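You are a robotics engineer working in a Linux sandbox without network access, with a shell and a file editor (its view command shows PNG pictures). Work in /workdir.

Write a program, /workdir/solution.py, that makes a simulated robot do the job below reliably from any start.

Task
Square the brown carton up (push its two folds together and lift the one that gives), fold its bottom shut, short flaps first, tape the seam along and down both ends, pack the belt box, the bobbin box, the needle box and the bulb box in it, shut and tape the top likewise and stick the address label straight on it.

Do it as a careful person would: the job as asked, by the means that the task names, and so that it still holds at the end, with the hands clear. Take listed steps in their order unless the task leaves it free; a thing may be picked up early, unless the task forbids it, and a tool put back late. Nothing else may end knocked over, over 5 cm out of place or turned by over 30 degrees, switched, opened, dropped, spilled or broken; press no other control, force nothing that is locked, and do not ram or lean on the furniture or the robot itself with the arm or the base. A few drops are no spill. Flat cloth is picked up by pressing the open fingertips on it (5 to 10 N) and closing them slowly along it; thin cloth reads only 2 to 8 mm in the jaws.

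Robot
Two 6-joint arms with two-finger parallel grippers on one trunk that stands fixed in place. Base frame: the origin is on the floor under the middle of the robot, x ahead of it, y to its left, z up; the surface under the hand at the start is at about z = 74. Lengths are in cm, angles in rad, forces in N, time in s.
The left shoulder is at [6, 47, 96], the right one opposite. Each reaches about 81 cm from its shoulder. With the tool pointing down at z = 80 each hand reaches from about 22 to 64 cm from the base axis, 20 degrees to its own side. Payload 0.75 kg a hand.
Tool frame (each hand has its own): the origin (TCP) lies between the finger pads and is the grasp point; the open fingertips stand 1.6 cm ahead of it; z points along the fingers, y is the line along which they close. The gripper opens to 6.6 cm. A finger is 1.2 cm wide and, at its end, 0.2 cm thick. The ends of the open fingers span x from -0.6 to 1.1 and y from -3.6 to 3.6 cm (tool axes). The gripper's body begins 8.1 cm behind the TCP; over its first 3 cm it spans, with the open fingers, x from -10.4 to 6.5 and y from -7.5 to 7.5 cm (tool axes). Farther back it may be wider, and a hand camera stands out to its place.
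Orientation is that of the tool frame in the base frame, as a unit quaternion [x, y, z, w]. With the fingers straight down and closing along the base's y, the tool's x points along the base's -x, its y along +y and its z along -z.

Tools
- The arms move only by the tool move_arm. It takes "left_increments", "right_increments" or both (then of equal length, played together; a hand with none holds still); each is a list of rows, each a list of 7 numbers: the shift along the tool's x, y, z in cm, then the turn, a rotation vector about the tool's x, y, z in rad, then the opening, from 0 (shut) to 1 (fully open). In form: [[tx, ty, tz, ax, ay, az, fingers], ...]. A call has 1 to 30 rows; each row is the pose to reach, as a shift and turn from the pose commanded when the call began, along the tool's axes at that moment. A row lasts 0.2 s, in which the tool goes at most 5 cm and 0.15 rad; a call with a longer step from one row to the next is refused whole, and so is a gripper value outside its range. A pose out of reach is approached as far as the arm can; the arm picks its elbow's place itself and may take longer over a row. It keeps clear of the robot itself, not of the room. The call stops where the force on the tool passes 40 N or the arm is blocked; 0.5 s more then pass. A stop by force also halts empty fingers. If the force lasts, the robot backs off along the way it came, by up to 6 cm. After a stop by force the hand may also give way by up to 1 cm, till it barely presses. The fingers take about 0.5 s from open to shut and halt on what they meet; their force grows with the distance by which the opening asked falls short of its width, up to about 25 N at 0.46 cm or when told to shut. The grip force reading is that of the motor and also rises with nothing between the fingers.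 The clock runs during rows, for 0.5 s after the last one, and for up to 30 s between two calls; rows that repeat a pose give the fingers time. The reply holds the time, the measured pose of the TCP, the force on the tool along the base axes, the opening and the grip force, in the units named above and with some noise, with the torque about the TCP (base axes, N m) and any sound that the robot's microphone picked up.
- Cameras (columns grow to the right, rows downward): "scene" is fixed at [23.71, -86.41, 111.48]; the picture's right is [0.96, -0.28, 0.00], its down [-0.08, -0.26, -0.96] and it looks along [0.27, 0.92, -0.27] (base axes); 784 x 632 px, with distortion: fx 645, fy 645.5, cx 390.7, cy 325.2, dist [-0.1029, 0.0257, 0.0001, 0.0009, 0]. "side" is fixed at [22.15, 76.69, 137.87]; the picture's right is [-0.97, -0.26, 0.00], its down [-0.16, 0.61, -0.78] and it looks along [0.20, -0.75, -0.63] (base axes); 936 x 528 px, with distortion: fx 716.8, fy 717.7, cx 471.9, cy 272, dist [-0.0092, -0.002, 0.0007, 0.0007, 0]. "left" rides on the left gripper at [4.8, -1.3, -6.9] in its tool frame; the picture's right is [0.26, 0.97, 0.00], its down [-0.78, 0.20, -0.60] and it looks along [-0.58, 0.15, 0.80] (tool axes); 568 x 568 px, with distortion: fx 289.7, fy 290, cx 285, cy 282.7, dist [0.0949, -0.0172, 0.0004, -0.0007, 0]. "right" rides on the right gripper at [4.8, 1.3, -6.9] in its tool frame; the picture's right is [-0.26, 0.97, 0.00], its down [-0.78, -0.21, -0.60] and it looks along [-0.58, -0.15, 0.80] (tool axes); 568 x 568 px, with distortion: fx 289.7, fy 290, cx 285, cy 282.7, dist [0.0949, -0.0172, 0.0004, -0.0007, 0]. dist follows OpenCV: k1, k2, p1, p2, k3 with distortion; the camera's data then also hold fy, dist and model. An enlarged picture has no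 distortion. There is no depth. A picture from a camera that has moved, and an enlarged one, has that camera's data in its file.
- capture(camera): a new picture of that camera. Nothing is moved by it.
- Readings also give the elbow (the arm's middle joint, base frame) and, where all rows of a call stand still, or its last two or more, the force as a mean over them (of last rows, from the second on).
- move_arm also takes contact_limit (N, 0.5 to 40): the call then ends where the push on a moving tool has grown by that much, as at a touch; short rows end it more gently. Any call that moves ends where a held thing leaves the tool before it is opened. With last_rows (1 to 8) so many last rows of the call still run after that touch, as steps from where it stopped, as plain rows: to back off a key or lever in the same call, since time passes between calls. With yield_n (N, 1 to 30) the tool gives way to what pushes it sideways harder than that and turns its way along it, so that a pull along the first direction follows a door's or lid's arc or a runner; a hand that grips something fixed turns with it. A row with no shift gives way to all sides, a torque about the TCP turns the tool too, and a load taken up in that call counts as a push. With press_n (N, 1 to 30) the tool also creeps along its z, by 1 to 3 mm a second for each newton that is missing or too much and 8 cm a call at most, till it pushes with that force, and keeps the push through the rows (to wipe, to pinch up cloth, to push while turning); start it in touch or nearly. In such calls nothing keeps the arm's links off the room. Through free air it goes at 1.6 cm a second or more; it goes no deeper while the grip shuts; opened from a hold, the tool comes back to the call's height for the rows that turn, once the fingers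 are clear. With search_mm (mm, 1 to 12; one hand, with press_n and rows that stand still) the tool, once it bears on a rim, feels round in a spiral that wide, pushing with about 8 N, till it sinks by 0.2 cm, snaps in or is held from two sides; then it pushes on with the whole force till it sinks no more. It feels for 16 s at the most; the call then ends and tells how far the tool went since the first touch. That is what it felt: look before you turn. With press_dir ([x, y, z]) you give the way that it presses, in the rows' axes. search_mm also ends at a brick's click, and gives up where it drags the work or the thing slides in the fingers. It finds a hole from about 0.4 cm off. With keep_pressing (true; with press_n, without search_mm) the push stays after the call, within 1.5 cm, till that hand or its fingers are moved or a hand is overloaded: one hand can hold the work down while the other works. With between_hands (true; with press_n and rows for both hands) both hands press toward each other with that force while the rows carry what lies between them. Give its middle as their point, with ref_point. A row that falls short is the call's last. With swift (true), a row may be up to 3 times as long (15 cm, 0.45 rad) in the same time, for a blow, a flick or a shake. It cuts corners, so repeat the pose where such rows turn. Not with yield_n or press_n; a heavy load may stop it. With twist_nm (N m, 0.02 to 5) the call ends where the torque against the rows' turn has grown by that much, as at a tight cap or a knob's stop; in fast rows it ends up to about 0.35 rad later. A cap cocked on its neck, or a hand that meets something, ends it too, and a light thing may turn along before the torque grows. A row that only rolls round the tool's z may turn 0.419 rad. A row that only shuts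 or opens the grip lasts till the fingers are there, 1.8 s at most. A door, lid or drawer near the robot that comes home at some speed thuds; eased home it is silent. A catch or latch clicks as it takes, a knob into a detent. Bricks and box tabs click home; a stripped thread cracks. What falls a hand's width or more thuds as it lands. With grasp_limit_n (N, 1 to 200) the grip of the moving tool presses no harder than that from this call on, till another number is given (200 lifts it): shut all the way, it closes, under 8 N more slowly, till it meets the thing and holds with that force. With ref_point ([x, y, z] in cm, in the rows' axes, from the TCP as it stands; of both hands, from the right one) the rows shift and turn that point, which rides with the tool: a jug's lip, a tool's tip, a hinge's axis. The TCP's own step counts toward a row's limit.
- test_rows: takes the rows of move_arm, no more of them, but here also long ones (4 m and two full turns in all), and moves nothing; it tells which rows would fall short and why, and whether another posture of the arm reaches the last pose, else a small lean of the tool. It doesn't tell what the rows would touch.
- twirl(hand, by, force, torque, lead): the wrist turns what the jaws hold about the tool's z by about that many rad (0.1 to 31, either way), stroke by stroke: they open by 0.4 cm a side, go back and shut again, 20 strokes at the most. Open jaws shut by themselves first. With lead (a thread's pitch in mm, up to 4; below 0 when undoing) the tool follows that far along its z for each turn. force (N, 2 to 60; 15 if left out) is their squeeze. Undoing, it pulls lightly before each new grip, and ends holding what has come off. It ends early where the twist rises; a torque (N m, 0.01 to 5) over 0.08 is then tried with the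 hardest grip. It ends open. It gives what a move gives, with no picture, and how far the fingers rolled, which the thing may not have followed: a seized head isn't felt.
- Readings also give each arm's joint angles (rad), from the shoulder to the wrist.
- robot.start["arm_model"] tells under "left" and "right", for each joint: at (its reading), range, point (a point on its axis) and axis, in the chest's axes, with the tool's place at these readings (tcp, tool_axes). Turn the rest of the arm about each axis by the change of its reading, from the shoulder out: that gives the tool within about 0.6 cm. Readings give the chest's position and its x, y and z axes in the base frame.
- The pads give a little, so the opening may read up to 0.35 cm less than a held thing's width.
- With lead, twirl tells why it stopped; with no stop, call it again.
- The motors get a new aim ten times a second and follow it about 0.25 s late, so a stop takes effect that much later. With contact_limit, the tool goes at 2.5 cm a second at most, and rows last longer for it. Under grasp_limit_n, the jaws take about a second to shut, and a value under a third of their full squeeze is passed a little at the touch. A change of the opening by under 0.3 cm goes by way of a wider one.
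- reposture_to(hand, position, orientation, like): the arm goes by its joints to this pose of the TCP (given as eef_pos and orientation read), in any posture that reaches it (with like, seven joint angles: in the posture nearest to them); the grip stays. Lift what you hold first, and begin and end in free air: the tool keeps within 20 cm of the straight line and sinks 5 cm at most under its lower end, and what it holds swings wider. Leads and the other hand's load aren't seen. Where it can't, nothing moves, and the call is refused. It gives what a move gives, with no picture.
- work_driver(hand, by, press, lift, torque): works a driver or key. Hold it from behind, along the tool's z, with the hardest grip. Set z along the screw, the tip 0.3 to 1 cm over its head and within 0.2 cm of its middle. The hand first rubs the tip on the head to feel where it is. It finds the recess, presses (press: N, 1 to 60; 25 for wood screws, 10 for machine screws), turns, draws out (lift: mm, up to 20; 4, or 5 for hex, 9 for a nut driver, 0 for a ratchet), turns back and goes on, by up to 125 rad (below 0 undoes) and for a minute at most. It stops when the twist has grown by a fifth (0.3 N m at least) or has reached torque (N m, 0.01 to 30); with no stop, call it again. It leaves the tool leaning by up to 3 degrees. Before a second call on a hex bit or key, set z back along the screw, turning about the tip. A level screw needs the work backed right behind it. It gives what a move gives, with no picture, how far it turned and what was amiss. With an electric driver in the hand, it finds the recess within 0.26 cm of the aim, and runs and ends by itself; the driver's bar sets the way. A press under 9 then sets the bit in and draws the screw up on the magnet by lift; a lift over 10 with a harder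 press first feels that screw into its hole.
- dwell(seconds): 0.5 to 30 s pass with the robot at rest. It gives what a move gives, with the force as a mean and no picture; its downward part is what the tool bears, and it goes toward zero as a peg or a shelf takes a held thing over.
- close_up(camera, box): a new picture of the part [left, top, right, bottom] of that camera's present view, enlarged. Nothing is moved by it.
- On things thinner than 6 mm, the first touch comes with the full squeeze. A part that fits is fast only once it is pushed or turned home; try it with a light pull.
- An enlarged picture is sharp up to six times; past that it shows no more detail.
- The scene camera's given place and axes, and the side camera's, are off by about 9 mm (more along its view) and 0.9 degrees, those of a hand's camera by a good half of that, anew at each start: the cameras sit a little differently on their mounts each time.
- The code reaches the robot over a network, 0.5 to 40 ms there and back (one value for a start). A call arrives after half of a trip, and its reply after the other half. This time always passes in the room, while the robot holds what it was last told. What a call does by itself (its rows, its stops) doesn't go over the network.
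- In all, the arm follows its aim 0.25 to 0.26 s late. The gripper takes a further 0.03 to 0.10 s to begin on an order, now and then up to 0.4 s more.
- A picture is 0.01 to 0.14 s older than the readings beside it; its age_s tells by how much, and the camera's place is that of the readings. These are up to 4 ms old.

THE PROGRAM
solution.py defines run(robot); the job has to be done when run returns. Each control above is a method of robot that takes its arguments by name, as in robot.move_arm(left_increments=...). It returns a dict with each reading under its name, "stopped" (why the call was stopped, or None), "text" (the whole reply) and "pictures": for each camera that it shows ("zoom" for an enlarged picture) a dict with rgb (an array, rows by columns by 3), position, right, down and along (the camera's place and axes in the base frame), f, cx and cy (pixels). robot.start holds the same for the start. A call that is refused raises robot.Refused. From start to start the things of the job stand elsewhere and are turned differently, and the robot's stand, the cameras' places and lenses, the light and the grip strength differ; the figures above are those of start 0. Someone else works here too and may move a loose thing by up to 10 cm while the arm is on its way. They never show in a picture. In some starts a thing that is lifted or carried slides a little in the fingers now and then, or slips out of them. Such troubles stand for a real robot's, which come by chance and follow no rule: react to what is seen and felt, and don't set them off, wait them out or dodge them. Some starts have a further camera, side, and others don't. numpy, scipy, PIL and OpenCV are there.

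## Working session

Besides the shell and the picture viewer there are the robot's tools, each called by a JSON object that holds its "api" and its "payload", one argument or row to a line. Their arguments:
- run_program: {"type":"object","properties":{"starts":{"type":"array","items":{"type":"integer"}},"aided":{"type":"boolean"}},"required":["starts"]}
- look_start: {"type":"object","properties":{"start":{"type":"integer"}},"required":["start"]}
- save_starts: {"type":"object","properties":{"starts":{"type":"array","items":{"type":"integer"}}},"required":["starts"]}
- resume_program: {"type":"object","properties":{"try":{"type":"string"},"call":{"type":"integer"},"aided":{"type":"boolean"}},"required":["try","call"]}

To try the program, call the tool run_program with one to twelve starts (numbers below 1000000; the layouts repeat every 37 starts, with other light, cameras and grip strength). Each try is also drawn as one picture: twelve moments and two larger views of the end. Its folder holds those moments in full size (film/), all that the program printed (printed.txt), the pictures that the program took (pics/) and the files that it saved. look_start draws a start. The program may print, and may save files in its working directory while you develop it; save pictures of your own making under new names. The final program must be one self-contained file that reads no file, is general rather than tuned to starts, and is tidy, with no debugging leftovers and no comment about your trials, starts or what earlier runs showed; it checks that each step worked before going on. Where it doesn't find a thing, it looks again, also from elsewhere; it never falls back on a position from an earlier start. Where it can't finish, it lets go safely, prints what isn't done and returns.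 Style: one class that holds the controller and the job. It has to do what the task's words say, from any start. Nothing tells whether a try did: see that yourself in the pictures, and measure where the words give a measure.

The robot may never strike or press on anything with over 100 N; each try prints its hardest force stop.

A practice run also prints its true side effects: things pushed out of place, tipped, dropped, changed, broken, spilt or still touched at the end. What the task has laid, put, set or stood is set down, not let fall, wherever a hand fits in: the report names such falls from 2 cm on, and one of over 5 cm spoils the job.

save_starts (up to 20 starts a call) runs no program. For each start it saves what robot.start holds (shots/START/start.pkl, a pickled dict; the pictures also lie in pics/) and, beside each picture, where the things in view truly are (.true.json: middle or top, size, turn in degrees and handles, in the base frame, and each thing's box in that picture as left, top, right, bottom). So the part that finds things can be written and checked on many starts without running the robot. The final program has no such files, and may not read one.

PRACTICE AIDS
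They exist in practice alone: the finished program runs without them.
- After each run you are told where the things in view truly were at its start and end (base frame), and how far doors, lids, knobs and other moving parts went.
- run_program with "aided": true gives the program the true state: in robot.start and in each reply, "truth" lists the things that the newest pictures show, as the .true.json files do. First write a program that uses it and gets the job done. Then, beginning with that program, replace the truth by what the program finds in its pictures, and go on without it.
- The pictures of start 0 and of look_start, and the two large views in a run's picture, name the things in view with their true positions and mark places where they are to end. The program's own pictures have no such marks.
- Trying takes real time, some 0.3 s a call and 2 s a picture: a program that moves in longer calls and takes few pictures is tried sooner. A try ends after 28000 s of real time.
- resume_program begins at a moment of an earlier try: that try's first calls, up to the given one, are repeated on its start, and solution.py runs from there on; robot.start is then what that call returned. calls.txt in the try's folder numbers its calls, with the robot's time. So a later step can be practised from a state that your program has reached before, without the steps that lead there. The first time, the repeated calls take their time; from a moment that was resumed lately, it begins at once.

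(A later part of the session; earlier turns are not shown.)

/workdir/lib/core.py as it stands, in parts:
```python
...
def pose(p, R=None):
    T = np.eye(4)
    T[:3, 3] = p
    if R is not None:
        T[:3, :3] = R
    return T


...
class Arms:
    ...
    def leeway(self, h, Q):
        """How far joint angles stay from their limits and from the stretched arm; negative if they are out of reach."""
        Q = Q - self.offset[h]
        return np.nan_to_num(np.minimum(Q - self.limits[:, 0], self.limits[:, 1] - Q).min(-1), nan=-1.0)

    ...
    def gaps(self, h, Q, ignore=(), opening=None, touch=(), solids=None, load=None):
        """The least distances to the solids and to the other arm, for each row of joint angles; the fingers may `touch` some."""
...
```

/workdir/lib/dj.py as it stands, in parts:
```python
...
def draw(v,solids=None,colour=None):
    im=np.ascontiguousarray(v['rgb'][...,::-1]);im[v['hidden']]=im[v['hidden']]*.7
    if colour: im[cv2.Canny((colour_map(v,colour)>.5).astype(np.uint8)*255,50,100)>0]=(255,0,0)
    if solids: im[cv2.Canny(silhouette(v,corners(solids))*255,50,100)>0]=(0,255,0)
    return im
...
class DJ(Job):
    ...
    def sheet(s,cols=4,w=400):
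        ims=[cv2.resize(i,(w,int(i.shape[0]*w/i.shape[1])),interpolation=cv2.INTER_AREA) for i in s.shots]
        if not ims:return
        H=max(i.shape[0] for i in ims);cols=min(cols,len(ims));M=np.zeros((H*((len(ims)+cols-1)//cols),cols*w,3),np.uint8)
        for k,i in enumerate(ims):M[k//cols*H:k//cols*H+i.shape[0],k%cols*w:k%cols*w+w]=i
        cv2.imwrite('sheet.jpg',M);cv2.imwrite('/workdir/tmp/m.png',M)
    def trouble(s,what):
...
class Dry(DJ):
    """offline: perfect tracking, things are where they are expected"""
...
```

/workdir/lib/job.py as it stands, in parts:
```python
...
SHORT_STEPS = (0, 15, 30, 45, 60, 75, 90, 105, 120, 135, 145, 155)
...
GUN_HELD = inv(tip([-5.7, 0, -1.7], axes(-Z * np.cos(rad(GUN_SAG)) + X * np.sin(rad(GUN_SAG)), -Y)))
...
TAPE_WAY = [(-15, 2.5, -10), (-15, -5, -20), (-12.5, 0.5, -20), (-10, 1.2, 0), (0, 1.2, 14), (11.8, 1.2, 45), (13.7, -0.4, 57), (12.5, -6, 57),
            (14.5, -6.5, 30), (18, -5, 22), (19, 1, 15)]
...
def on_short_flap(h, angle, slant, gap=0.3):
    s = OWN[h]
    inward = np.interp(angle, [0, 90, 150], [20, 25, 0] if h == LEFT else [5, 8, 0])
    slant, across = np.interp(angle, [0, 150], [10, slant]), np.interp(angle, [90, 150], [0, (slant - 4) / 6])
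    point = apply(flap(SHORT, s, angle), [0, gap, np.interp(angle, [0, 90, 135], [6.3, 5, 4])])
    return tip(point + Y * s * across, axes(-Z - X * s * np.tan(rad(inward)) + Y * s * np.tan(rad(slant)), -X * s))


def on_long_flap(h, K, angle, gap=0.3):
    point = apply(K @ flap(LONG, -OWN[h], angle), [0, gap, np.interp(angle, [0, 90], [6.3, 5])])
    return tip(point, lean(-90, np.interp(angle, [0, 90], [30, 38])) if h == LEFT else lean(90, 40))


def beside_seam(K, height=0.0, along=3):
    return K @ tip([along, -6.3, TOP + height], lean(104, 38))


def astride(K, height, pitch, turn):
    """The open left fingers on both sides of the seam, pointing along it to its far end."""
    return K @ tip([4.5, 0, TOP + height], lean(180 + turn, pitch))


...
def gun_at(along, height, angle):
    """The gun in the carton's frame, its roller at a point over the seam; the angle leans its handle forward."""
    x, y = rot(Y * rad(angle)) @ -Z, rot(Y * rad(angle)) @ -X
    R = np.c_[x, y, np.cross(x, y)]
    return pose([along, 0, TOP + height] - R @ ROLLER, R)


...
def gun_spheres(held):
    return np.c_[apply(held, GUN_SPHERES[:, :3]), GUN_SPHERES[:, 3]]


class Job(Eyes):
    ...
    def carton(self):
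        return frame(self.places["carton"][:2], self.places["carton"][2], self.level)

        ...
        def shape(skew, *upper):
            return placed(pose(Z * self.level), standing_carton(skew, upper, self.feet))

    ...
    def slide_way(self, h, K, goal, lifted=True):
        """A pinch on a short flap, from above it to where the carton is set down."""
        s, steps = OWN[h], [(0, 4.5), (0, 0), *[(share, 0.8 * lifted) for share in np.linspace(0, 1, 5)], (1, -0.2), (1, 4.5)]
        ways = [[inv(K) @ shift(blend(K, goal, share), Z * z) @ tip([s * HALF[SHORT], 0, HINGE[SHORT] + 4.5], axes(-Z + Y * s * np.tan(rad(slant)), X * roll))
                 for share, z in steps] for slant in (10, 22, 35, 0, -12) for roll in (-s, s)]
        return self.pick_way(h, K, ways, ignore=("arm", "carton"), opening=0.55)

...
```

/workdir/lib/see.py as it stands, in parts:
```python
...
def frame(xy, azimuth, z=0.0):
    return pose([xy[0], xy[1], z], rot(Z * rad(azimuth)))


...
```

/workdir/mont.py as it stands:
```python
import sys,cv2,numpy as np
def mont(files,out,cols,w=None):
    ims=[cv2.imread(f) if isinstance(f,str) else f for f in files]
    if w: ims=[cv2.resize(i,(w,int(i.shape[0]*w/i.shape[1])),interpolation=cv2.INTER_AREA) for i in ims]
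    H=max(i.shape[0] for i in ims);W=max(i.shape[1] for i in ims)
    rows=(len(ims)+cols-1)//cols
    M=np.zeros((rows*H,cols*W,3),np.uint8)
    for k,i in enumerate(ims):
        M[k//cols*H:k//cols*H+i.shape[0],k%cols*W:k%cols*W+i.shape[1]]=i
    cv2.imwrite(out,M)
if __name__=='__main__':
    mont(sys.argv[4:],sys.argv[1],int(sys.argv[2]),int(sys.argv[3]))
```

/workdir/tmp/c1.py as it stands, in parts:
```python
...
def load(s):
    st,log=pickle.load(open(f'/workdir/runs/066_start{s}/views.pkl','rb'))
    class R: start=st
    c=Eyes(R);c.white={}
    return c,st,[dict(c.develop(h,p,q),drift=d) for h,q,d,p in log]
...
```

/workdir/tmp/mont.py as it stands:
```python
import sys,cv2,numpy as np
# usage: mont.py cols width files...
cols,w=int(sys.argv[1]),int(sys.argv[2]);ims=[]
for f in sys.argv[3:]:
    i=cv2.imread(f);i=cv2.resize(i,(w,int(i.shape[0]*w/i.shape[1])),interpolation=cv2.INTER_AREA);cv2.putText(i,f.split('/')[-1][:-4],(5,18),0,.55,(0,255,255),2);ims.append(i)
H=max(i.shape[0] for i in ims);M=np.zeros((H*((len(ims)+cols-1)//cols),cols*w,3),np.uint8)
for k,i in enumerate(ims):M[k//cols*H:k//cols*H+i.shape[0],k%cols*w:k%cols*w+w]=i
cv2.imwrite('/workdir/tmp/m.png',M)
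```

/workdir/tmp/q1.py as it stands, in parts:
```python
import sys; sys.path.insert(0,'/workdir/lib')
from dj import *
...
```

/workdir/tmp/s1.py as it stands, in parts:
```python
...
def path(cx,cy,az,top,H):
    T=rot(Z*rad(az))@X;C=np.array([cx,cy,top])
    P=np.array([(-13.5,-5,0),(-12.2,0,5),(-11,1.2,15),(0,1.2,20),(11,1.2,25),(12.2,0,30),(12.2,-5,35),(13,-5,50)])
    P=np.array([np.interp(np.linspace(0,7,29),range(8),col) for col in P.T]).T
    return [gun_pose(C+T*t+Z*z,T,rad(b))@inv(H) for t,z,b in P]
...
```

```bash
cd /workdir; cat > tmp/tv.py <<'E'
import sys,pickle,cv2,numpy as np
sys.path.insert(0,'/workdir/lib')
from dj import *
# tv.py cols width file:lastN ...
ims=[]
for a in sys.argv[3:]:
    f,n=a.split(':');ims+=[(draw(v),f.split('/')[-2][-7:]+' '+v['camera']) for v in pickle.load(open(f,'rb'))[-int(n):]]
cols,w=int(sys.argv[1]),int(sys.argv[2]);out=[]
for i,t in ims:
    i=cv2.resize(i,(w,int(i.shape[0]*w/i.shape[1])),interpolation=cv2.INTER_AREA);cv2.putText(i,t,(5,18),0,.55,(0,255,255),2);out.append(i)
H=max(i.shape[0] for i in out);M=np.zeros((H*((len(out)+cols-1)//cols),cols*w,3),np.uint8)
for k,i in enumerate(out):M[k//cols*H:k//cols*H+i.shape[0],k%cols*w:k%cols*w+w]=i
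cv2.imwrite('/workdir/tmp/m.png',M)
E
ls runs/095_start[45]/trouble*; python tmp/tv.py 4 400 runs/095_start4/trouble_338.pkl:5 runs/095_start4/trouble_797.pkl:5 runs/095_start5/trouble_403.pkl:6; sed -n '/== 10 /,/Could not check/p' runs/095_start5/log.txt | grep -v "^   T" | cut -c1-200 | head -24
```

```text
runs/095_start4/trouble_338.pkl
runs/095_start4/trouble_369.pkl
runs/095_start4/trouble_479.pkl
runs/095_start4/trouble_797.pkl
runs/095_start5/trouble_137.pkl
runs/095_start5/trouble_403.pkl
runs/095_start5/trouble_455.pkl
runs/095_start5/trouble_775.pkl
== 10 hold the bottom shut #343
   gun [ 0.4 -0.  -0.7 -0.3  2.5 -2. ] [[221, 253], [11, 15]]
approach #349 l: tip [35.7 -5.4 92.4] err [ 1.1 -1.5  5.3] F [ 1. -1. 28.] g 6.52 r: tip [ 59.8 -21.5 103.9] err [0.  0.1 0. ] F [ 3.  0. -9.] g 2.16
   ! 351 ['heard: rip']
stroke #351 l: tip [35.7 -5.4 92.4] err [ 1.1 -1.5  5.3] F [ 0. -2. 28.] g 6.52 r: tip [ 57.  -19.1 110.2] err [ 0.3 -0.9  0.8] F [-14.  -4. -10.] g 2.27
   gun [ 0.7 -0.  -0.5  0.9  0.5 -1.2] [[266, 328], [4, 7]]
approach #356 l: tip [35.7 -5.4 92.4] err [ 1.1 -1.5  5.3] F [-0. -1. 28.] g 6.52 r: tip [ 51.4 -14.8 113.8] err [ 0.1 -0.   0. ] F [-13.  -9. -13.] g 2.16
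   ! 358 ['heard: rip, rip, rip']
stroke #358 l: tip [35.7 -5.4 92.4] err [ 1.1 -1.5  5.3] F [ 0. -1. 28.] g 6.52 r: tip [ 43.5  -8.6 113. ] err [0.2 0.1 2.4] F [6. 2. 8.] g 2.16
approach #362 l: tip [40.8 -1.5 92.6] err [ 0.7 -0.9  4.2] F [ 2. -2. 25.] g 0.0 r: tip [ 43.5  -8.6 113. ] err [0.2 0.1 2.4] F [4. 3. 7.] g 2.16
   ! 364 ['heard: rip, rip']
   ! 365 ['heard: rip, snap']
stroke #365 l: tip [40.8 -1.6 92.6] err [ 0.7 -1.   4.2] F [ 0. -1. 25.] g 0.0 r: tip [ 20.6   9.  107.5] err [-0.7  0.5  0.1] F [  2. -20. -10.] g 2.2
approach #371 l: tip [40.8 -1.6 92.6] err [ 0.7 -1.   4.2] F [ 0.  0. 24.] g 0.0 r: tip [ 18.4  11.3 104.9] err [ 0.1 -0.   0.1] F [-1.  2. -9.] g 2.2
   ! 373 ['heard: rip']
stroke #373 l: tip [40.8 -1.6 92.6] err [ 0.7 -1.   4.2] F [ 0. -1. 24.] g 0.0 r: tip [ 20.7   9.8 100.5] err [-1.5  0.3  1. ] F [-4.  3.  0.] g 2.23
   ! 376 ['heard: snap']
cut #376 l: tip [40.8 -1.6 92.6] err [ 0.7 -1.   4.2] F [-0.  0. 24.] g 0.0 r: tip [ 24.1   6.1 112.9] err [-0.  -0.6  0.3] F [ -0.   1. -10.] g 2.2
== 11 tape the bottom #378
over its place #381 l: tip [40.4 -0.3 95.3] err [ 0.3  0.2 -0. ] F [ 2. -2. -4.] g 0.0 r: tip [ 37.9 -42.6  93.1] err [-0.1 -0.  -0.1] F [-6. -1. -6.] g 2.2
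laid #383 l: tip [40.4 -0.3 95.4] err [0.3 0.2 0.1] F [ 3. -3. -4.] g 0.0 r: tip [ 31.6 -40.6  74.9] err [0.4 0.5 0.3] F [ 1. -0.  1.] g 2.2
== 12 put the tape gun back #388
   standing [ 38.8  -8.1 139.1  91.2  90.   87.7  90.   90. ]
Could not check the bottom's tape: a stretch of the seam is bare.
```

View /workdir/tmp/m.png

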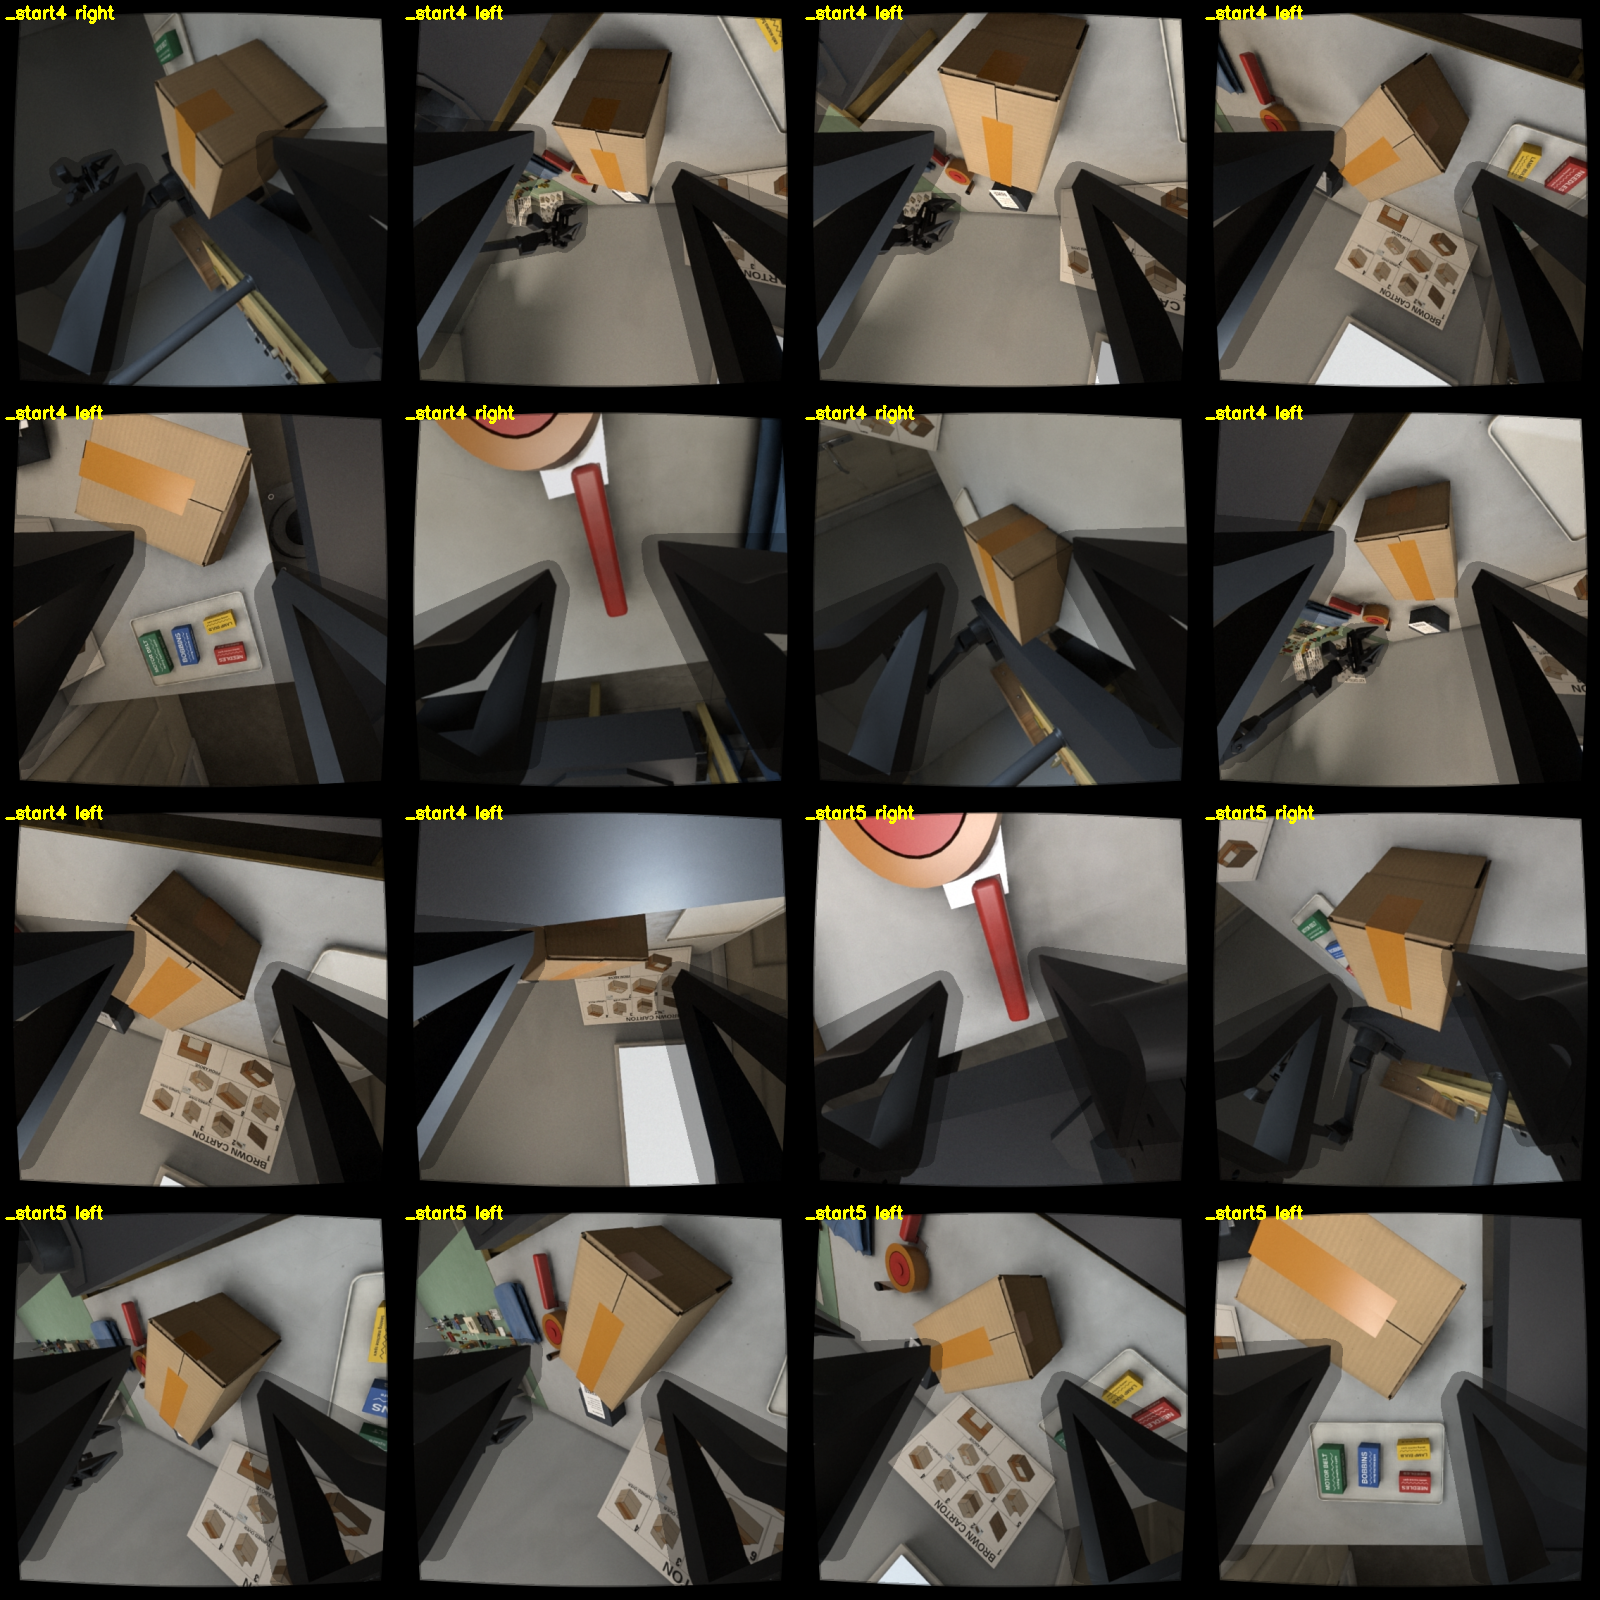

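```bash
cd /workdir; for s in 4 5 6; do echo "-- $s"; awk '/== 8 /,/== 12 |Could/' runs/095_start$s/log.txt | grep -E "^   T|standing" | cut -c1-75 | head -16; done; echo; sed -n '/== 23 /,$p' runs/095_start4/log.txt | grep -E "^   T|standing|gun \[|heard|stroke" | sed 's/l: tip.*r: tip/r:/' | cut -c1-100 | head -50; cd runs/095_start7/pics; python ../../../tmp/mont.py 3 500 212_scene.png 213_left.png 214_right.png
```

```text
-- 4
   T gun grip [34.1, -14.6, 86.6]y-36.0t90 bbf:53 fbf:53 lbf:94 rbf:92
   T gun up [34.1, -14.6, 86.6]y-36.0t90 bbf:53 fbf:53 ftf:2 lbf:94 rbf:92
   standing [ 39.   -8.7 143.7  88.9  90.   52.9  90.1  52.8]
   T held [34.2, -14.3, 86.6]y-36.0t90 bbf:90 fbf:90 lbf:94 rbf:92 rw:89
   T approach [34.2, -14.3, 86.6]y-36.0t90 bbf:90 fbf:90 lbf:94 rbf:92 rw:8
   T stroke [34.2, -14.3, 86.6]y-36.0t90 bbf:90 fbf:90 lbf:94 rbf:92 rw:89
   T approach [34.2, -14.3, 86.6]y-36.0t90 bbf:90 fbf:90 lbf:94 rbf:92 rw:8
   T stroke [34.2, -14.3, 86.6]y-36.0t90 bbf:91 fbf:90 lbf:94 rbf:95 rw:89
   T approach [34.1, -14.0, 86.6]y-37.0t90 bbf:90 fbf:90 lbf:94 rbf:95 rw:8
   T stroke [34.1, -14.0, 86.6]y-37.0t90 bbf:90 fbf:90 lbf:94 rbf:95 rw:89
   T approach [34.1, -14.0, 86.6]y-37.0t90 bbf:90 fbf:90 lbf:94 rbf:95 rw:8
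   T stroke [34.1, -14.0, 86.6]y-37.0t90 bbf:90 fbf:90 lbf:94 rbf:95 rw:89
   T cut [34.1, -14.0, 86.6]y-37.0t90 bbf:90 fbf:90 lbf:94 rbf:95 rw:89
   T over its place [34.1, -14.1, 86.6]y-37.0t90 bbf:90 fbf:90 lbf:94 rbf:9
   T laid [34.1, -14.1, 86.6]y-37.0t90 bbf:90 fbf:90 lbf:94 rbf:95 rw:89
-- 5
   T gun grip [34.2, -14.5, 86.6]y-38.0t90 bbf:53 fbf:54 lbf:95 rbf:95 rw:9
   T gun up [34.2, -14.5, 86.6]y-38.0t90 bbf:53 fbf:54 lbf:95 rbf:95 rw:90
   standing [ 38.9  -8.4 141.6  89.2  90.   52.6  90.   51.9]
   T held [34.3, -14.3, 86.6]y-38.0t90 bbf:91 fbf:91 lbf:95 rbf:95 rw:90
   T approach [34.3, -14.3, 86.6]y-38.0t90 bbf:91 fbf:91 lbf:95 rbf:95 rw:9
   T stroke [34.3, -14.3, 86.6]y-38.0t90 bbf:91 fbf:91 lbf:95 rbf:95 rw:90
   T approach [34.3, -14.3, 86.6]y-38.0t90 bbf:91 fbf:91 lbf:95 rbf:95 rw:9
   T stroke [34.3, -14.3, 86.6]y-38.0t90 bbf:91 fbf:91 lbf:98 rbf:98 rw:90
   T approach [34.3, -14.0, 86.6]y-38.0t90 bbf:91 fbf:91 lbf:98 rbf:98 rw:9
   T stroke [34.3, -14.0, 86.6]y-38.0t90 bbf:91 fbf:91 lbf:98 rbf:98 rw:90
   T approach [34.3, -14.0, 86.6]y-38.0t90 bbf:91 fbf:91 lbf:98 rbf:98 rw:9
   T stroke [34.3, -14.0, 86.6]y-38.0t90 bbf:91 fbf:91 lbf:98 rbf:98 rw:90
   T cut [34.3, -14.0, 86.6]y-38.0t90 bbf:91 fbf:91 lbf:98 rbf:98 rw:90
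   T over its place [34.3, -14.0, 86.6]y-38.0t90 bbf:91 fbf:91 lbf:98 rbf:9
   T laid [34.3, -14.0, 86.6]y-38.0t90 bbf:91 fbf:91 lbf:98 rbf:98 rw:90
-- 6
   T gun grip [33.4, -14.3, 86.6]y-39.0t90 bbf:53 fbf:53 lbf:91 rbf:95 rw:9
   T gun up [33.4, -14.3, 86.6]y-39.0t90 bbf:53 fbf:53 lbf:91 rbf:95 rw:90
   standing [ 38.1  -8.  139.3  90.7  90.   54.   90.2  54.1]
   T held [33.5, -13.8, 86.6]y-40.0t90 bbf:91 fbf:90 lbf:93 rbf:94
   T approach [33.5, -13.8, 86.6]y-40.0t90 bbf:91 fbf:90 lbf:93 rbf:94
   T stroke [33.5, -13.8, 86.6]y-40.0t90 bbf:91 fbf:90 lbf:93 rbf:94
   T approach [33.5, -13.8, 86.6]y-40.0t90 bbf:91 fbf:90 lbf:93 rbf:94
   T stroke [33.5, -13.7, 86.6]y-40.0t90 bbf:91 btf:2 fbf:90 lbf:94 rbf:95
   T approach [33.5, -13.6, 86.6]y-41.0t90 bbf:91 btf:2 fbf:90 lbf:94 rbf:9
   T stroke [33.5, -13.6, 86.6]y-41.0t90 bbf:91 btf:2 fbf:90 lbf:94 rbf:95 

   standing [ 39.6  -8.7 146.3  90.5  90.   53.   90.3  53.6]
   T held [35.2, -15.1, 79.2]y147.0t90 bbf:90 btf:90 ftf:90 ltf:95 rbf:90 rtf:93 rw:89
   gun [ 0.4  0.  -0.8  0.7 -2.2 -0.8] [[113, 131], [16, 18]]
   T approach [35.2, -15.1, 79.2]y147.0t90 bbf:90 btf:90 ftf:90 ltf:95 rbf:90 rtf:93 rw:89
   ! 717 ['heard: rip, snap, rip']
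stroke #717 r: [ 58.7 -18.  101.9] err [ 0.6 -1.1  0.1] F [ 4. -0. -8.] g 2.28
   T stroke [35.2, -15.1, 79.2]y147.0t90 bbf:90 btf:90 ftf:90 ltf:95 rbf:90 rtf:93 rw:89
   gun [ 0.5  0.  -0.4 -0.  -1.6 -1.3] [[101, 139], [0, 0]]
   T approach [35.2, -15.1, 79.2]y147.0t90 bbf:90 btf:90 ftf:90 ltf:95 rbf:90 rtf:93 rw:89
   ! 724 ['heard: rip, rip, rip']
stroke #724 r: [ 43.7  -9.1 105.6] err [0.1 0.  2.4] F [9. 6. 8.] g 2.16
   T stroke [35.2, -15.1, 79.2]y147.0t90 bbf:90 btf:91 ftf:91 ltf:95 rbf:90 rtf:95 rw:89
   T approach [34.9, -14.6, 79.2]y146.0t90 bbf:90 btf:90 ftf:90 ltf:95 rbf:90 rtf:95 rw:89
   ! 730 ['heard: rip, rip']
   ! 731 ['heard: rip, rip']
stroke #731 r: [ 20.3   6.3 100.7] err [-0.3  0.1  0.6] F [  1. -15.  -6.] g 2.16
   T stroke [34.9, -14.6, 79.2]y146.0t90 bbf:90 btf:90 ftf:90 ltf:95 rbf:90 rtf:95 rw:89
   T approach [34.9, -14.6, 79.2]y146.0t90 bbf:90 btf:90 ftf:90 ltf:95 rbf:90 rtf:95 rw:89
stroke #737 r: [19.7  7.7 92.1] err [-1.5  0.6 -0. ] F [-5.  4.  0.] g 2.33
   T stroke [34.9, -14.6, 79.2]y146.0t90 bbf:90 btf:90 ftf:90 ltf:95 rbf:90 rtf:94 rw:89
   ! 739 ['heard: snap']
   T approach [34.9, -14.6, 79.2]y146.0t90 bbf:90 btf:90 ftf:90 ltf:95 rbf:90 rtf:94 rw:89
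stroke #743 r: [19.3  6.8 93. ] err [-1.3  0.4  0.9] F [-4.  3.  0.] g 2.3
   T stroke [34.9, -14.6, 79.2]y146.0t90 bbf:90 btf:90 ftf:90 ltf:95 rbf:90 rtf:94 rw:89
   T approach [34.9, -14.6, 79.2]y146.0t90 bbf:90 btf:90 ftf:90 ltf:95 rbf:90 rtf:94 rw:89
stroke #751 r: [20.2  8.4 92.6] err [-1.6  0.6  0.5] F [-4.  5.  1.] g 2.3
   T stroke [34.9, -14.7, 79.2]y146.0t90 bbf:90 btf:90 ftf:90 ltf:95 rbf:90 rtf:94 rw:89
   T approach [34.9, -14.7, 79.2]y146.0t90 bbf:90 btf:90 ftf:90 ltf:95 rbf:90 rtf:93 rw:89
stroke #757 r: [18.9  6.1 92.8] err [-1.1  0.4  0.7] F [-4.  4. -0.] g 2.3
   T stroke [34.9, -14.7, 79.2]y146.0t90 bbf:90 btf:90 ftf:90 ltf:95 rbf:90 rtf:93 rw:89
   T approach [34.9, -14.7, 79.2]y146.0t90 bbf:90 btf:90 ftf:90 ltf:95 rbf:90 rtf:93 rw:89
stroke #763 r: [20.7  9.2 92.2] err [-1.5  0.8  0.1] F [-4.  5.  0.] g 2.33
   T stroke [34.9, -14.7, 79.2]y146.0t90 bbf:90 btf:90 ftf:90 ltf:95 rbf:90 rtf:93 rw:89
   T cut [34.9, -14.7, 79.3]y146.0t90 bbf:90 btf:90 ftf:90 ltf:95 rbf:90 rtf:93 rw:89
   T over its place [34.9, -14.7, 79.2]y146.0t90 bbf:90 btf:90 ftf:90 ltf:95 rbf:90 rtf:93 rw:89
   T laid [34.9, -14.7, 79.2]y146.0t90 bbf:90 btf:90 ftf:90 ltf:95 rbf:90 rtf:93 rw:89
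   standing [ 39.5  -8.5 146.   90.4  90.   89.   90.   90.4]
   T trouble [34.9, -14.7, 79.2]y146.0t90 ftf:90 lbf:90 ltf:95 rbf:90 rtf:93 rw:89
```

View /workdir/tmp/m.png

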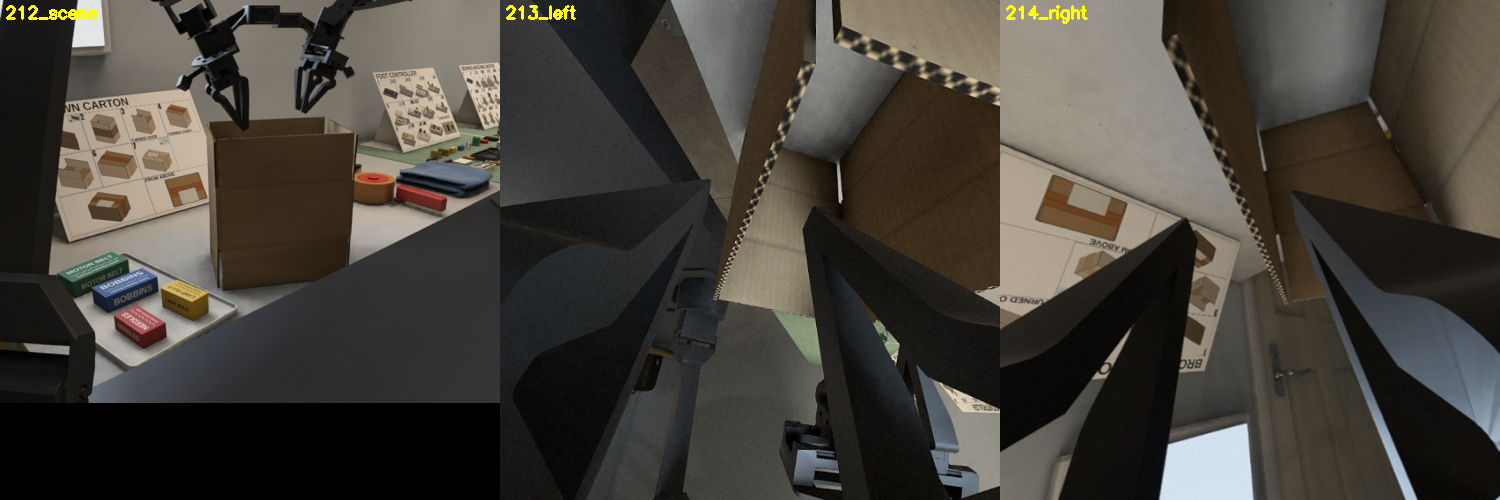

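```bash
cd /workdir; cat > tmp/r1.py <<'E'
import sys; sys.path.insert(0,'/workdir/lib')
from dj import *
c=Dry('/workdir/tmp/surveys/02.pkl')
def stretch(h,T):
    T=np.array(T);return 60.3-np.linalg.norm(T[...,:3,3]-HAND_LENGTH*T[...,:3,2]-c.shoulder[h],axis=-1)
print(TAPE_WAY)
for lv in (86.6,79.3):
  for p in [(38.5,-9,145),(38.5,-9,140),(38.5,-9,150),(37,-11,145),(37,-11,150),(38.5,-13,150),(38.5,-13,155),(36,-14,148)]:
    K=frame(p[:2],p[2],lv);way=np.array([K@gun_at(*a)@inv(GUN_HELD) for a in TAPE_WAY]);Q=c.ik(RIGHT,way)
    c.upper=(0,0);c.level=lv
    sw=[[on_short_flap(LEFT,a,sl) for a in SHORT_STEPS] for sl in (9,17)]
    print(lv,p,'R',stretch(RIGHT,way),'q5 %.2f %.2f'%(np.nanmin(Q[:,4]),np.nanmax(Q[:,4])),'| L short %.1f %.1f'%tuple(stretch(LEFT,K@np.array(w)).min() for w in sw),
      'long %.1f'%stretch(LEFT,[on_long_flap(LEFT,K,a) for a in (0,45,90)]).min(),'hold %.1f'%stretch(LEFT,astride(K,7,52,0)),'side %.1f'%stretch(LEFT,beside_seam(K,3)),'slide %.1f'%stretch(LEFT,K@np.array(c.slide_way(LEFT,K,K)[0])).min(),
      'plat %.1f'%c.gaps(RIGHT,Q[np.isfinite(Q).all(1)],opening=.3,load=gun_spheres(GUN_HELD))['platform'].min())
E
python tmp/r1.py
```

```text
[(-15, 2.5, -10), (-15, -5, -20), (-12.5, 0.5, -20), (-10, 1.2, 0), (0, 1.2, 14), (11.8, 1.2, 45), (13.7, -0.4, 57), (12.5, -6, 57), (14.5, -6.5, 30), (18, -5, 22), (19, 1, 15)]
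86.6 (38.5, -9, 145) R [ 2.5  4.   2.9  7.4 10.7  6.4  4.8  7.1 10.4  9.4  6.9] q5 0.95 1.51 | L short 3.4 4.3 long 9.3 hold 7.3 side 7.1 slide 1.4 plat 3.9
86.6 (38.5, -9, 140) R [ 4.4  6.4  5.1  8.5 10.3  3.7  1.6  3.9  7.9  7.1  4.9] q5 0.99 1.62 | L short 3.5 4.2 long 9.1 hold 8.0 side 5.2 slide 1.5 plat 4.6
86.6 (38.5, -9, 150) R [ 0.6  1.6  0.7  6.2 11.   9.1  8.  10.3 12.8 11.7  8.8] q5 0.93 1.53 | L short 3.2 4.2 long 9.5 hold 6.4 side 8.9 slide 1.2 plat 3.3
86.6 (37, -11, 145) R [ 4.1  5.6  4.6  9.1 12.6  8.1  6.3  8.8 12.2 11.2  8.6] q5 0.94 1.52 | L short 2.4 3.3 long 8.8 hold 6.0 side 6.9 slide 2.7 plat 2.8
86.6 (37, -11, 150) R [ 2.2  3.3  2.4  7.9 12.9 10.7  9.5 11.9 14.6 13.4 10.5] q5 0.91 1.47 | L short 2.1 3.2 long 9.0 hold 5.1 side 8.7 slide 2.9 plat 2.4
86.6 (38.5, -13, 150) R [ 1.5  2.3  1.5  7.6 13.4 12.6 11.6 14.1 16.3 15.1 11.9] q5 0.90 1.53 | L short -0.2 0.8 long 6.6 hold 2.9 side 6.3 slide 3.4 plat 3.3
86.6 (38.5, -13, 155) R [-0.4  0.  -0.5  6.3 13.5 15.2 14.8 17.4 18.7 17.3 13.6] q5 0.89 1.62 | L short -0.5 0.6 long 6.8 hold 1.8 side 7.9 slide 3.9 plat 2.9
86.6 (36, -14, 148) R [ 4.4  5.6  4.6 10.1 14.9 12.1 10.7 13.3 16.2 15.  12. ] q5 0.90 1.48 | L short -0.0 1.0 long 7.3 hold 3.1 side 6.6 slide 0.9 plat 2.0
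79.3 (38.5, -9, 145) R [ 6.3  6.6  6.2 11.6 15.2  9.3  6.6  8.2 13.1 12.6 11. ] q5 0.72 1.43 | L short 4.7 5.4 long 10.1 hold 9.5 side 8.3 slide 4.2 plat 1.8
79.3 (38.5, -9, 140) R [ 8.4  9.1  8.6 12.8 14.7  6.5  3.4  5.  10.5 10.1  8.8] q5 0.76 1.53 | L short 4.8 5.4 long 9.9 hold 10.3 side 6.3 slide 4.3 plat 2.4
79.3 (38.5, -9, 150) R [ 4.3  4.1  3.9 10.2 15.5 12.2 10.  11.6 15.7 15.1 13.1] q5 0.69 1.35 | L short 4.5 5.4 long 10.4 hold 8.6 side 10.1 slide 4.0 plat 1.2
79.3 (37, -11, 145) R [ 8.1  8.3  8.  13.5 17.2 11.1  8.3 10.  15.  14.5 12.8] q5 0.70 1.44 | L short 3.6 4.4 long 9.6 hold 8.2 side 8.1 slide 3.2 plat 0.8
79.3 (37, -11, 150) R [ 6.1  5.9  5.7 12.2 17.6 13.9 11.5 13.2 17.6 16.9 14.9] q5 0.67 1.37 | L short 3.3 4.3 long 9.8 hold 7.3 side 9.9 slide 3.0 plat 0.4
79.3 (38.5, -13, 150) R [ 5.2  4.8  4.7 11.8 18.1 15.9 13.8 15.5 19.5 18.7 16.4] q5 0.66 1.33 | L short 0.9 1.8 long 7.4 hold 5.0 side 7.4 slide 3.2 plat 1.2
79.3 (38.5, -13, 155) R [ 3.3  2.4  2.6 10.4 18.3 18.8 17.1 18.9 22.1 21.1 18.4] q5 0.65 1.43 | L short 0.6 1.7 long 7.6 hold 3.9 side 9.1 slide 3.3 plat 0.8
79.3 (36, -14, 148) R [ 8.3  8.2  8.  14.6 19.8 15.4 12.8 14.6 19.4 18.7 16.6] q5 0.66 1.40 | L short 1.2 2.1 long 8.0 hold 5.2 side 7.8 slide 0.9 plat -0.2
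```

```bash
cd /workdir; sed -n '660p;669p;671p' lib/job.py | cut -c1-150; ls runs/095_start6/s*.pkl | tr '\n' ' '; cat > tmp/r2.py <<'E'
import sys; sys.path.insert(0,'/workdir/lib')
from dj import *
np.set_printoptions(precision=2)
c=Dry(sorted(glob.glob('/workdir/runs/095_start6/s2*.pkl'))[-1])
print(c.done,c.places['carton'],c.offset,c.limits)
K=c.carton();x=np.array([0.8,0,0.3,0.4,-2.9,-1.6]);held=pose(x[:3],rot(rad(x[3:])))@GUN_HELD
for a in TAPE_WAY+[(12.55,-6,50),(14.55,-6.5,30)]:
    T=K@gun_at(*a)@inv(held);q=c.ik(RIGHT,T);print(a,q-c.offset[RIGHT],c.leeway(RIGHT,q).round(2))
E
python tmp/r2.py
```

```text
        self.lay(K, 1, [(-15.5, 0, -15), (-15, -5, -20)], [(-wall, -5, -20, 2), (-wall, -5, -20, 6), (-wall, -0.5, -20, 6), (-wall, 0.5, -20, 4)],
        T = self.lay(T, 2, [], [(-2.5, top, 8, 0, 8), (10.3, top, 42, 1, 8), (11.8, top, 45, 1, 6)],
        self.roll(T, (wall, top + 0.3, 48), (wall + 1.2, top, 55))
runs/095_start6/s114.pkl runs/095_start6/s136.pkl runs/095_start6/s158.pkl runs/095_start6/s180.pkl runs/095_start6/s213.pkl runs/095_start6/s226.pkl runs/095_start6/s239.pkl runs/095_start6/s252.pkl runs/095_start6/s261.pkl runs/095_start6/s313.pkl runs/095_start6/s322.pkl runs/095_start6/s372.pkl runs/095_start6/s381.pkl runs/095_start6/s433.pkl runs/095_start6/s441.pkl runs/095_start6/s59.pkl 10 [ 38.06  -8.04 139.3   90.67  89.96  53.96  90.23  54.09] {'left': array([ 0.  ,  0.01, -0.01,  0.01, -0.01,  0.03]), 'right': array([ 0.  , -0.  , -0.  , -0.01,  0.01,  0.  ])} [[-3.03  3.03]
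 [-1.8   1.2 ]
 [ 0.4   3.09]
 [-3.03  3.03]
 [ 0.2   2.  ]
 [-3.03  3.03]]
(-15, 2.5, -10) [ 0.32  0.4   0.86  0.48  1.36 -0.43] 0.46
(-15, -5, -20) [ 0.21  0.49  1.06  0.68  1.25 -0.6 ] 0.66
(-12.5, 0.5, -20) [ 0.25  0.45  0.94  0.64  1.35 -0.47] 0.54
(-10, 1.2, 0) [ 0.55  0.2   1.17  0.22  1.13 -0.31] 0.77
(0, 1.2, 14) [ 1.03  0.15  1.25 -0.31  1.11  0.16] 0.85
(11.8, 1.2, 45) [ 1.61  0.75  0.55 -0.96  1.64  0.31] 0.15
(13.7, -0.4, 57) [1.7 nan nan nan nan nan] -1.0
(12.5, -6, 57) [ 1.68  0.97  0.57 -1.11  1.64  0.41] 0.17
(14.5, -6.5, 30) [ 1.53  0.52  1.04 -0.78  1.32  0.6 ] 0.64
(18, -5, 22) [ 1.51  0.49  0.98 -0.66  1.31  0.59] 0.58
(19, 1, 15) [ 1.45  0.47  0.78 -0.53  1.42  0.47] 0.38
(12.55, -6, 50) [ 1.65  0.82  0.75 -1.02  1.56  0.49] 0.35
(14.55, -6.5, 30) [ 1.53  0.53  1.04 -0.78  1.32  0.6 ] 0.64
```

```bash
cd /workdir; grep -E "room|^up " runs/095_start4/log.txt | cut -c1-220; sed -n '1,30p' runs/095_start5/log.txt | cut -c1-210; python tmp/mont.py 4 400 runs/095_start4/film/0[3-9]*.png runs/095_start4/film/10*.png
```

```text
   belt box room 0.8 [ 56.2  22.7 -87.1]
up 564 tip [35.9 -9.2 95.3] [33.4, -6.0] bel[35.8, -6.8, 76.2]t6
   bobbin box room 0.8 [ 47.7  21.9 -92.9]
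up 588 tip [29.7 -8.5 94.6] [34.2, -6.1] bel[36.7, -7.0, 76.2]t6 bob[29.7, -6.0, 76.1]t0
   needle box room 0.8 [37.3 26.2  1.1]
up 617 tip [33.6 -7.2 94.4] [34.2, -6.1] bel[36.7, -7.0, 76.2]t6 bob[29.7, -6.0, 76.1]t0 nee[33.2, -6.1, 78.7]t1
   bulb box room 0.8 [37.8 17.8  6.4]
up 640 tip [33.5 -6.  95.3] [34.2, -6.1] bel[36.7, -7.0, 76.2]t6 bob[29.7, -6.0, 76.1]t0 nee[33.2, -6.2, 78.7]t0 bul[33.2, -5.8, 81.6]t0
== 1 find the things #58
   place [40.1  0.1 11.3] [45.1  0.1] -8.69 0.9
clamp #66 l: tip [37.8 10.8 74.6] err [0.3 0.2 0.2] F [-5.  8.  2.] g 4.61 r: tip [ 45.7 -26.2  74.4] err [ 1.4 -1.7  0.4] F [ -2. -11.   9.] g 4.61
   T clamp [40.2, -0.6, 74.2]y-78.0t0 rw:2
   tips apart 37.78
slid #68 l: tip [46.3 10.  74.9] err [ 0.2 -0.   0.5] F [-11.   8.   9.] g 4.64 r: tip [ 41.3 -25.3  74.5] err [-0.  -0.1 -0.1] F [ 9.  1. -7.] g 4.61
   T slid [44.6, 0.7, 74.2]y-97.0t0 rw:2
   place [44.9  2.3 -6.6] [44.9  2.3] -6.65 -0.16
edge #86 l: tip [35.   1.  77.3] err [-0.2 -0.1  0.1] F [-3.  8.  4.] g 6.59 r: tip [ 42.  -21.9  79.7] err [-0.2 -0.  -0.1] F [0. 1. 2.] g 6.59
   T edge [45.5, 2.3, 74.2]y-99.0t0 rw:2
pin #88 l: tip [35.   1.3 76.8] err [ 0.2 -1.   2. ] F [-1.  1. 16.] g 6.37 r: tip [ 41.9 -21.9  79.7] err [-0.2 -0.  -0.1] F [0. 1. 3.] g 6.59
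   T pin [45.5, 2.3, 74.2]y-99.0t0 rw:2
   floor 74.15 pin 0.22
lift #91 l: tip [35.1  1.4 76.8] err [ 0.3 -1.   2. ] F [-2.  1. 16.] g 6.37 r: tip [ 41.9 -20.   81.5] err [-0.  -0.7 -0.9] F [  8.  -2. -10.] g 6.59
   T lift [45.5, 2.5, 75.7]y-98.0t7 rw:15
== 2 ease the carton's creases #99
clamp #107 l: tip [47.2 12.9 75.4] err [2.7 2.5 1. ] F [ 3. 12.  7.] g 4.61 r: tip [ 42.6 -23.9  74.6] err [ 1.3 -2.5  0. ] F [ -2. -15.   0.] g 4.57
   T clamp [45.2, 2.1, 74.2]y-94.0t0 rw:4
   tips apart 37.06
clamp #118 l: tip [43.9  9.5 75.6] err [ 0.1 -0.7  1. ] F [-4.  2.  1.] g 4.61 r: tip [ 41.9 -21.5  74.8] err [-0.1  0.3  0.2] F [-4. -2. -4.] g 4.61
   T clamp [44.4, 4.7, 74.2]y-95.0t0 rw:3
   tips apart 31.05
clamp #134 l: tip [44.6 13.7 75.6] err [ 0.2 -0.7  1. ] F [-1.  2.  0.] g 4.61 r: tip [ 42.5 -17.2  74.9] err [0.  0.2 0.3] F [-3. -1. -3.] g 4.61
   T clamp [44.5, 9.0, 74.3]y-94.0t0 rw:3
   tips apart 30.97
Could not push its folds together: the fingers slip over the carton's folds.
   at 136 ['squeeze:345', 'clamp:280']
   T trouble [45.1, 10.5, 74.2]y-94.0t0 rw:2
   place [45.5  6.5 -3.5] [45.5  3.5] -3.48 -0.8
clamp #161 l: tip [45.9 21.6 74.5] err [1.  1.1 0.4] F [-3.  8.  4.] g 4.61 r: tip [ 43.8 -16.6  74.5] err [ 1.3 -1.7  0.3] F [ -9. -16.  10.] g 4.61
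```

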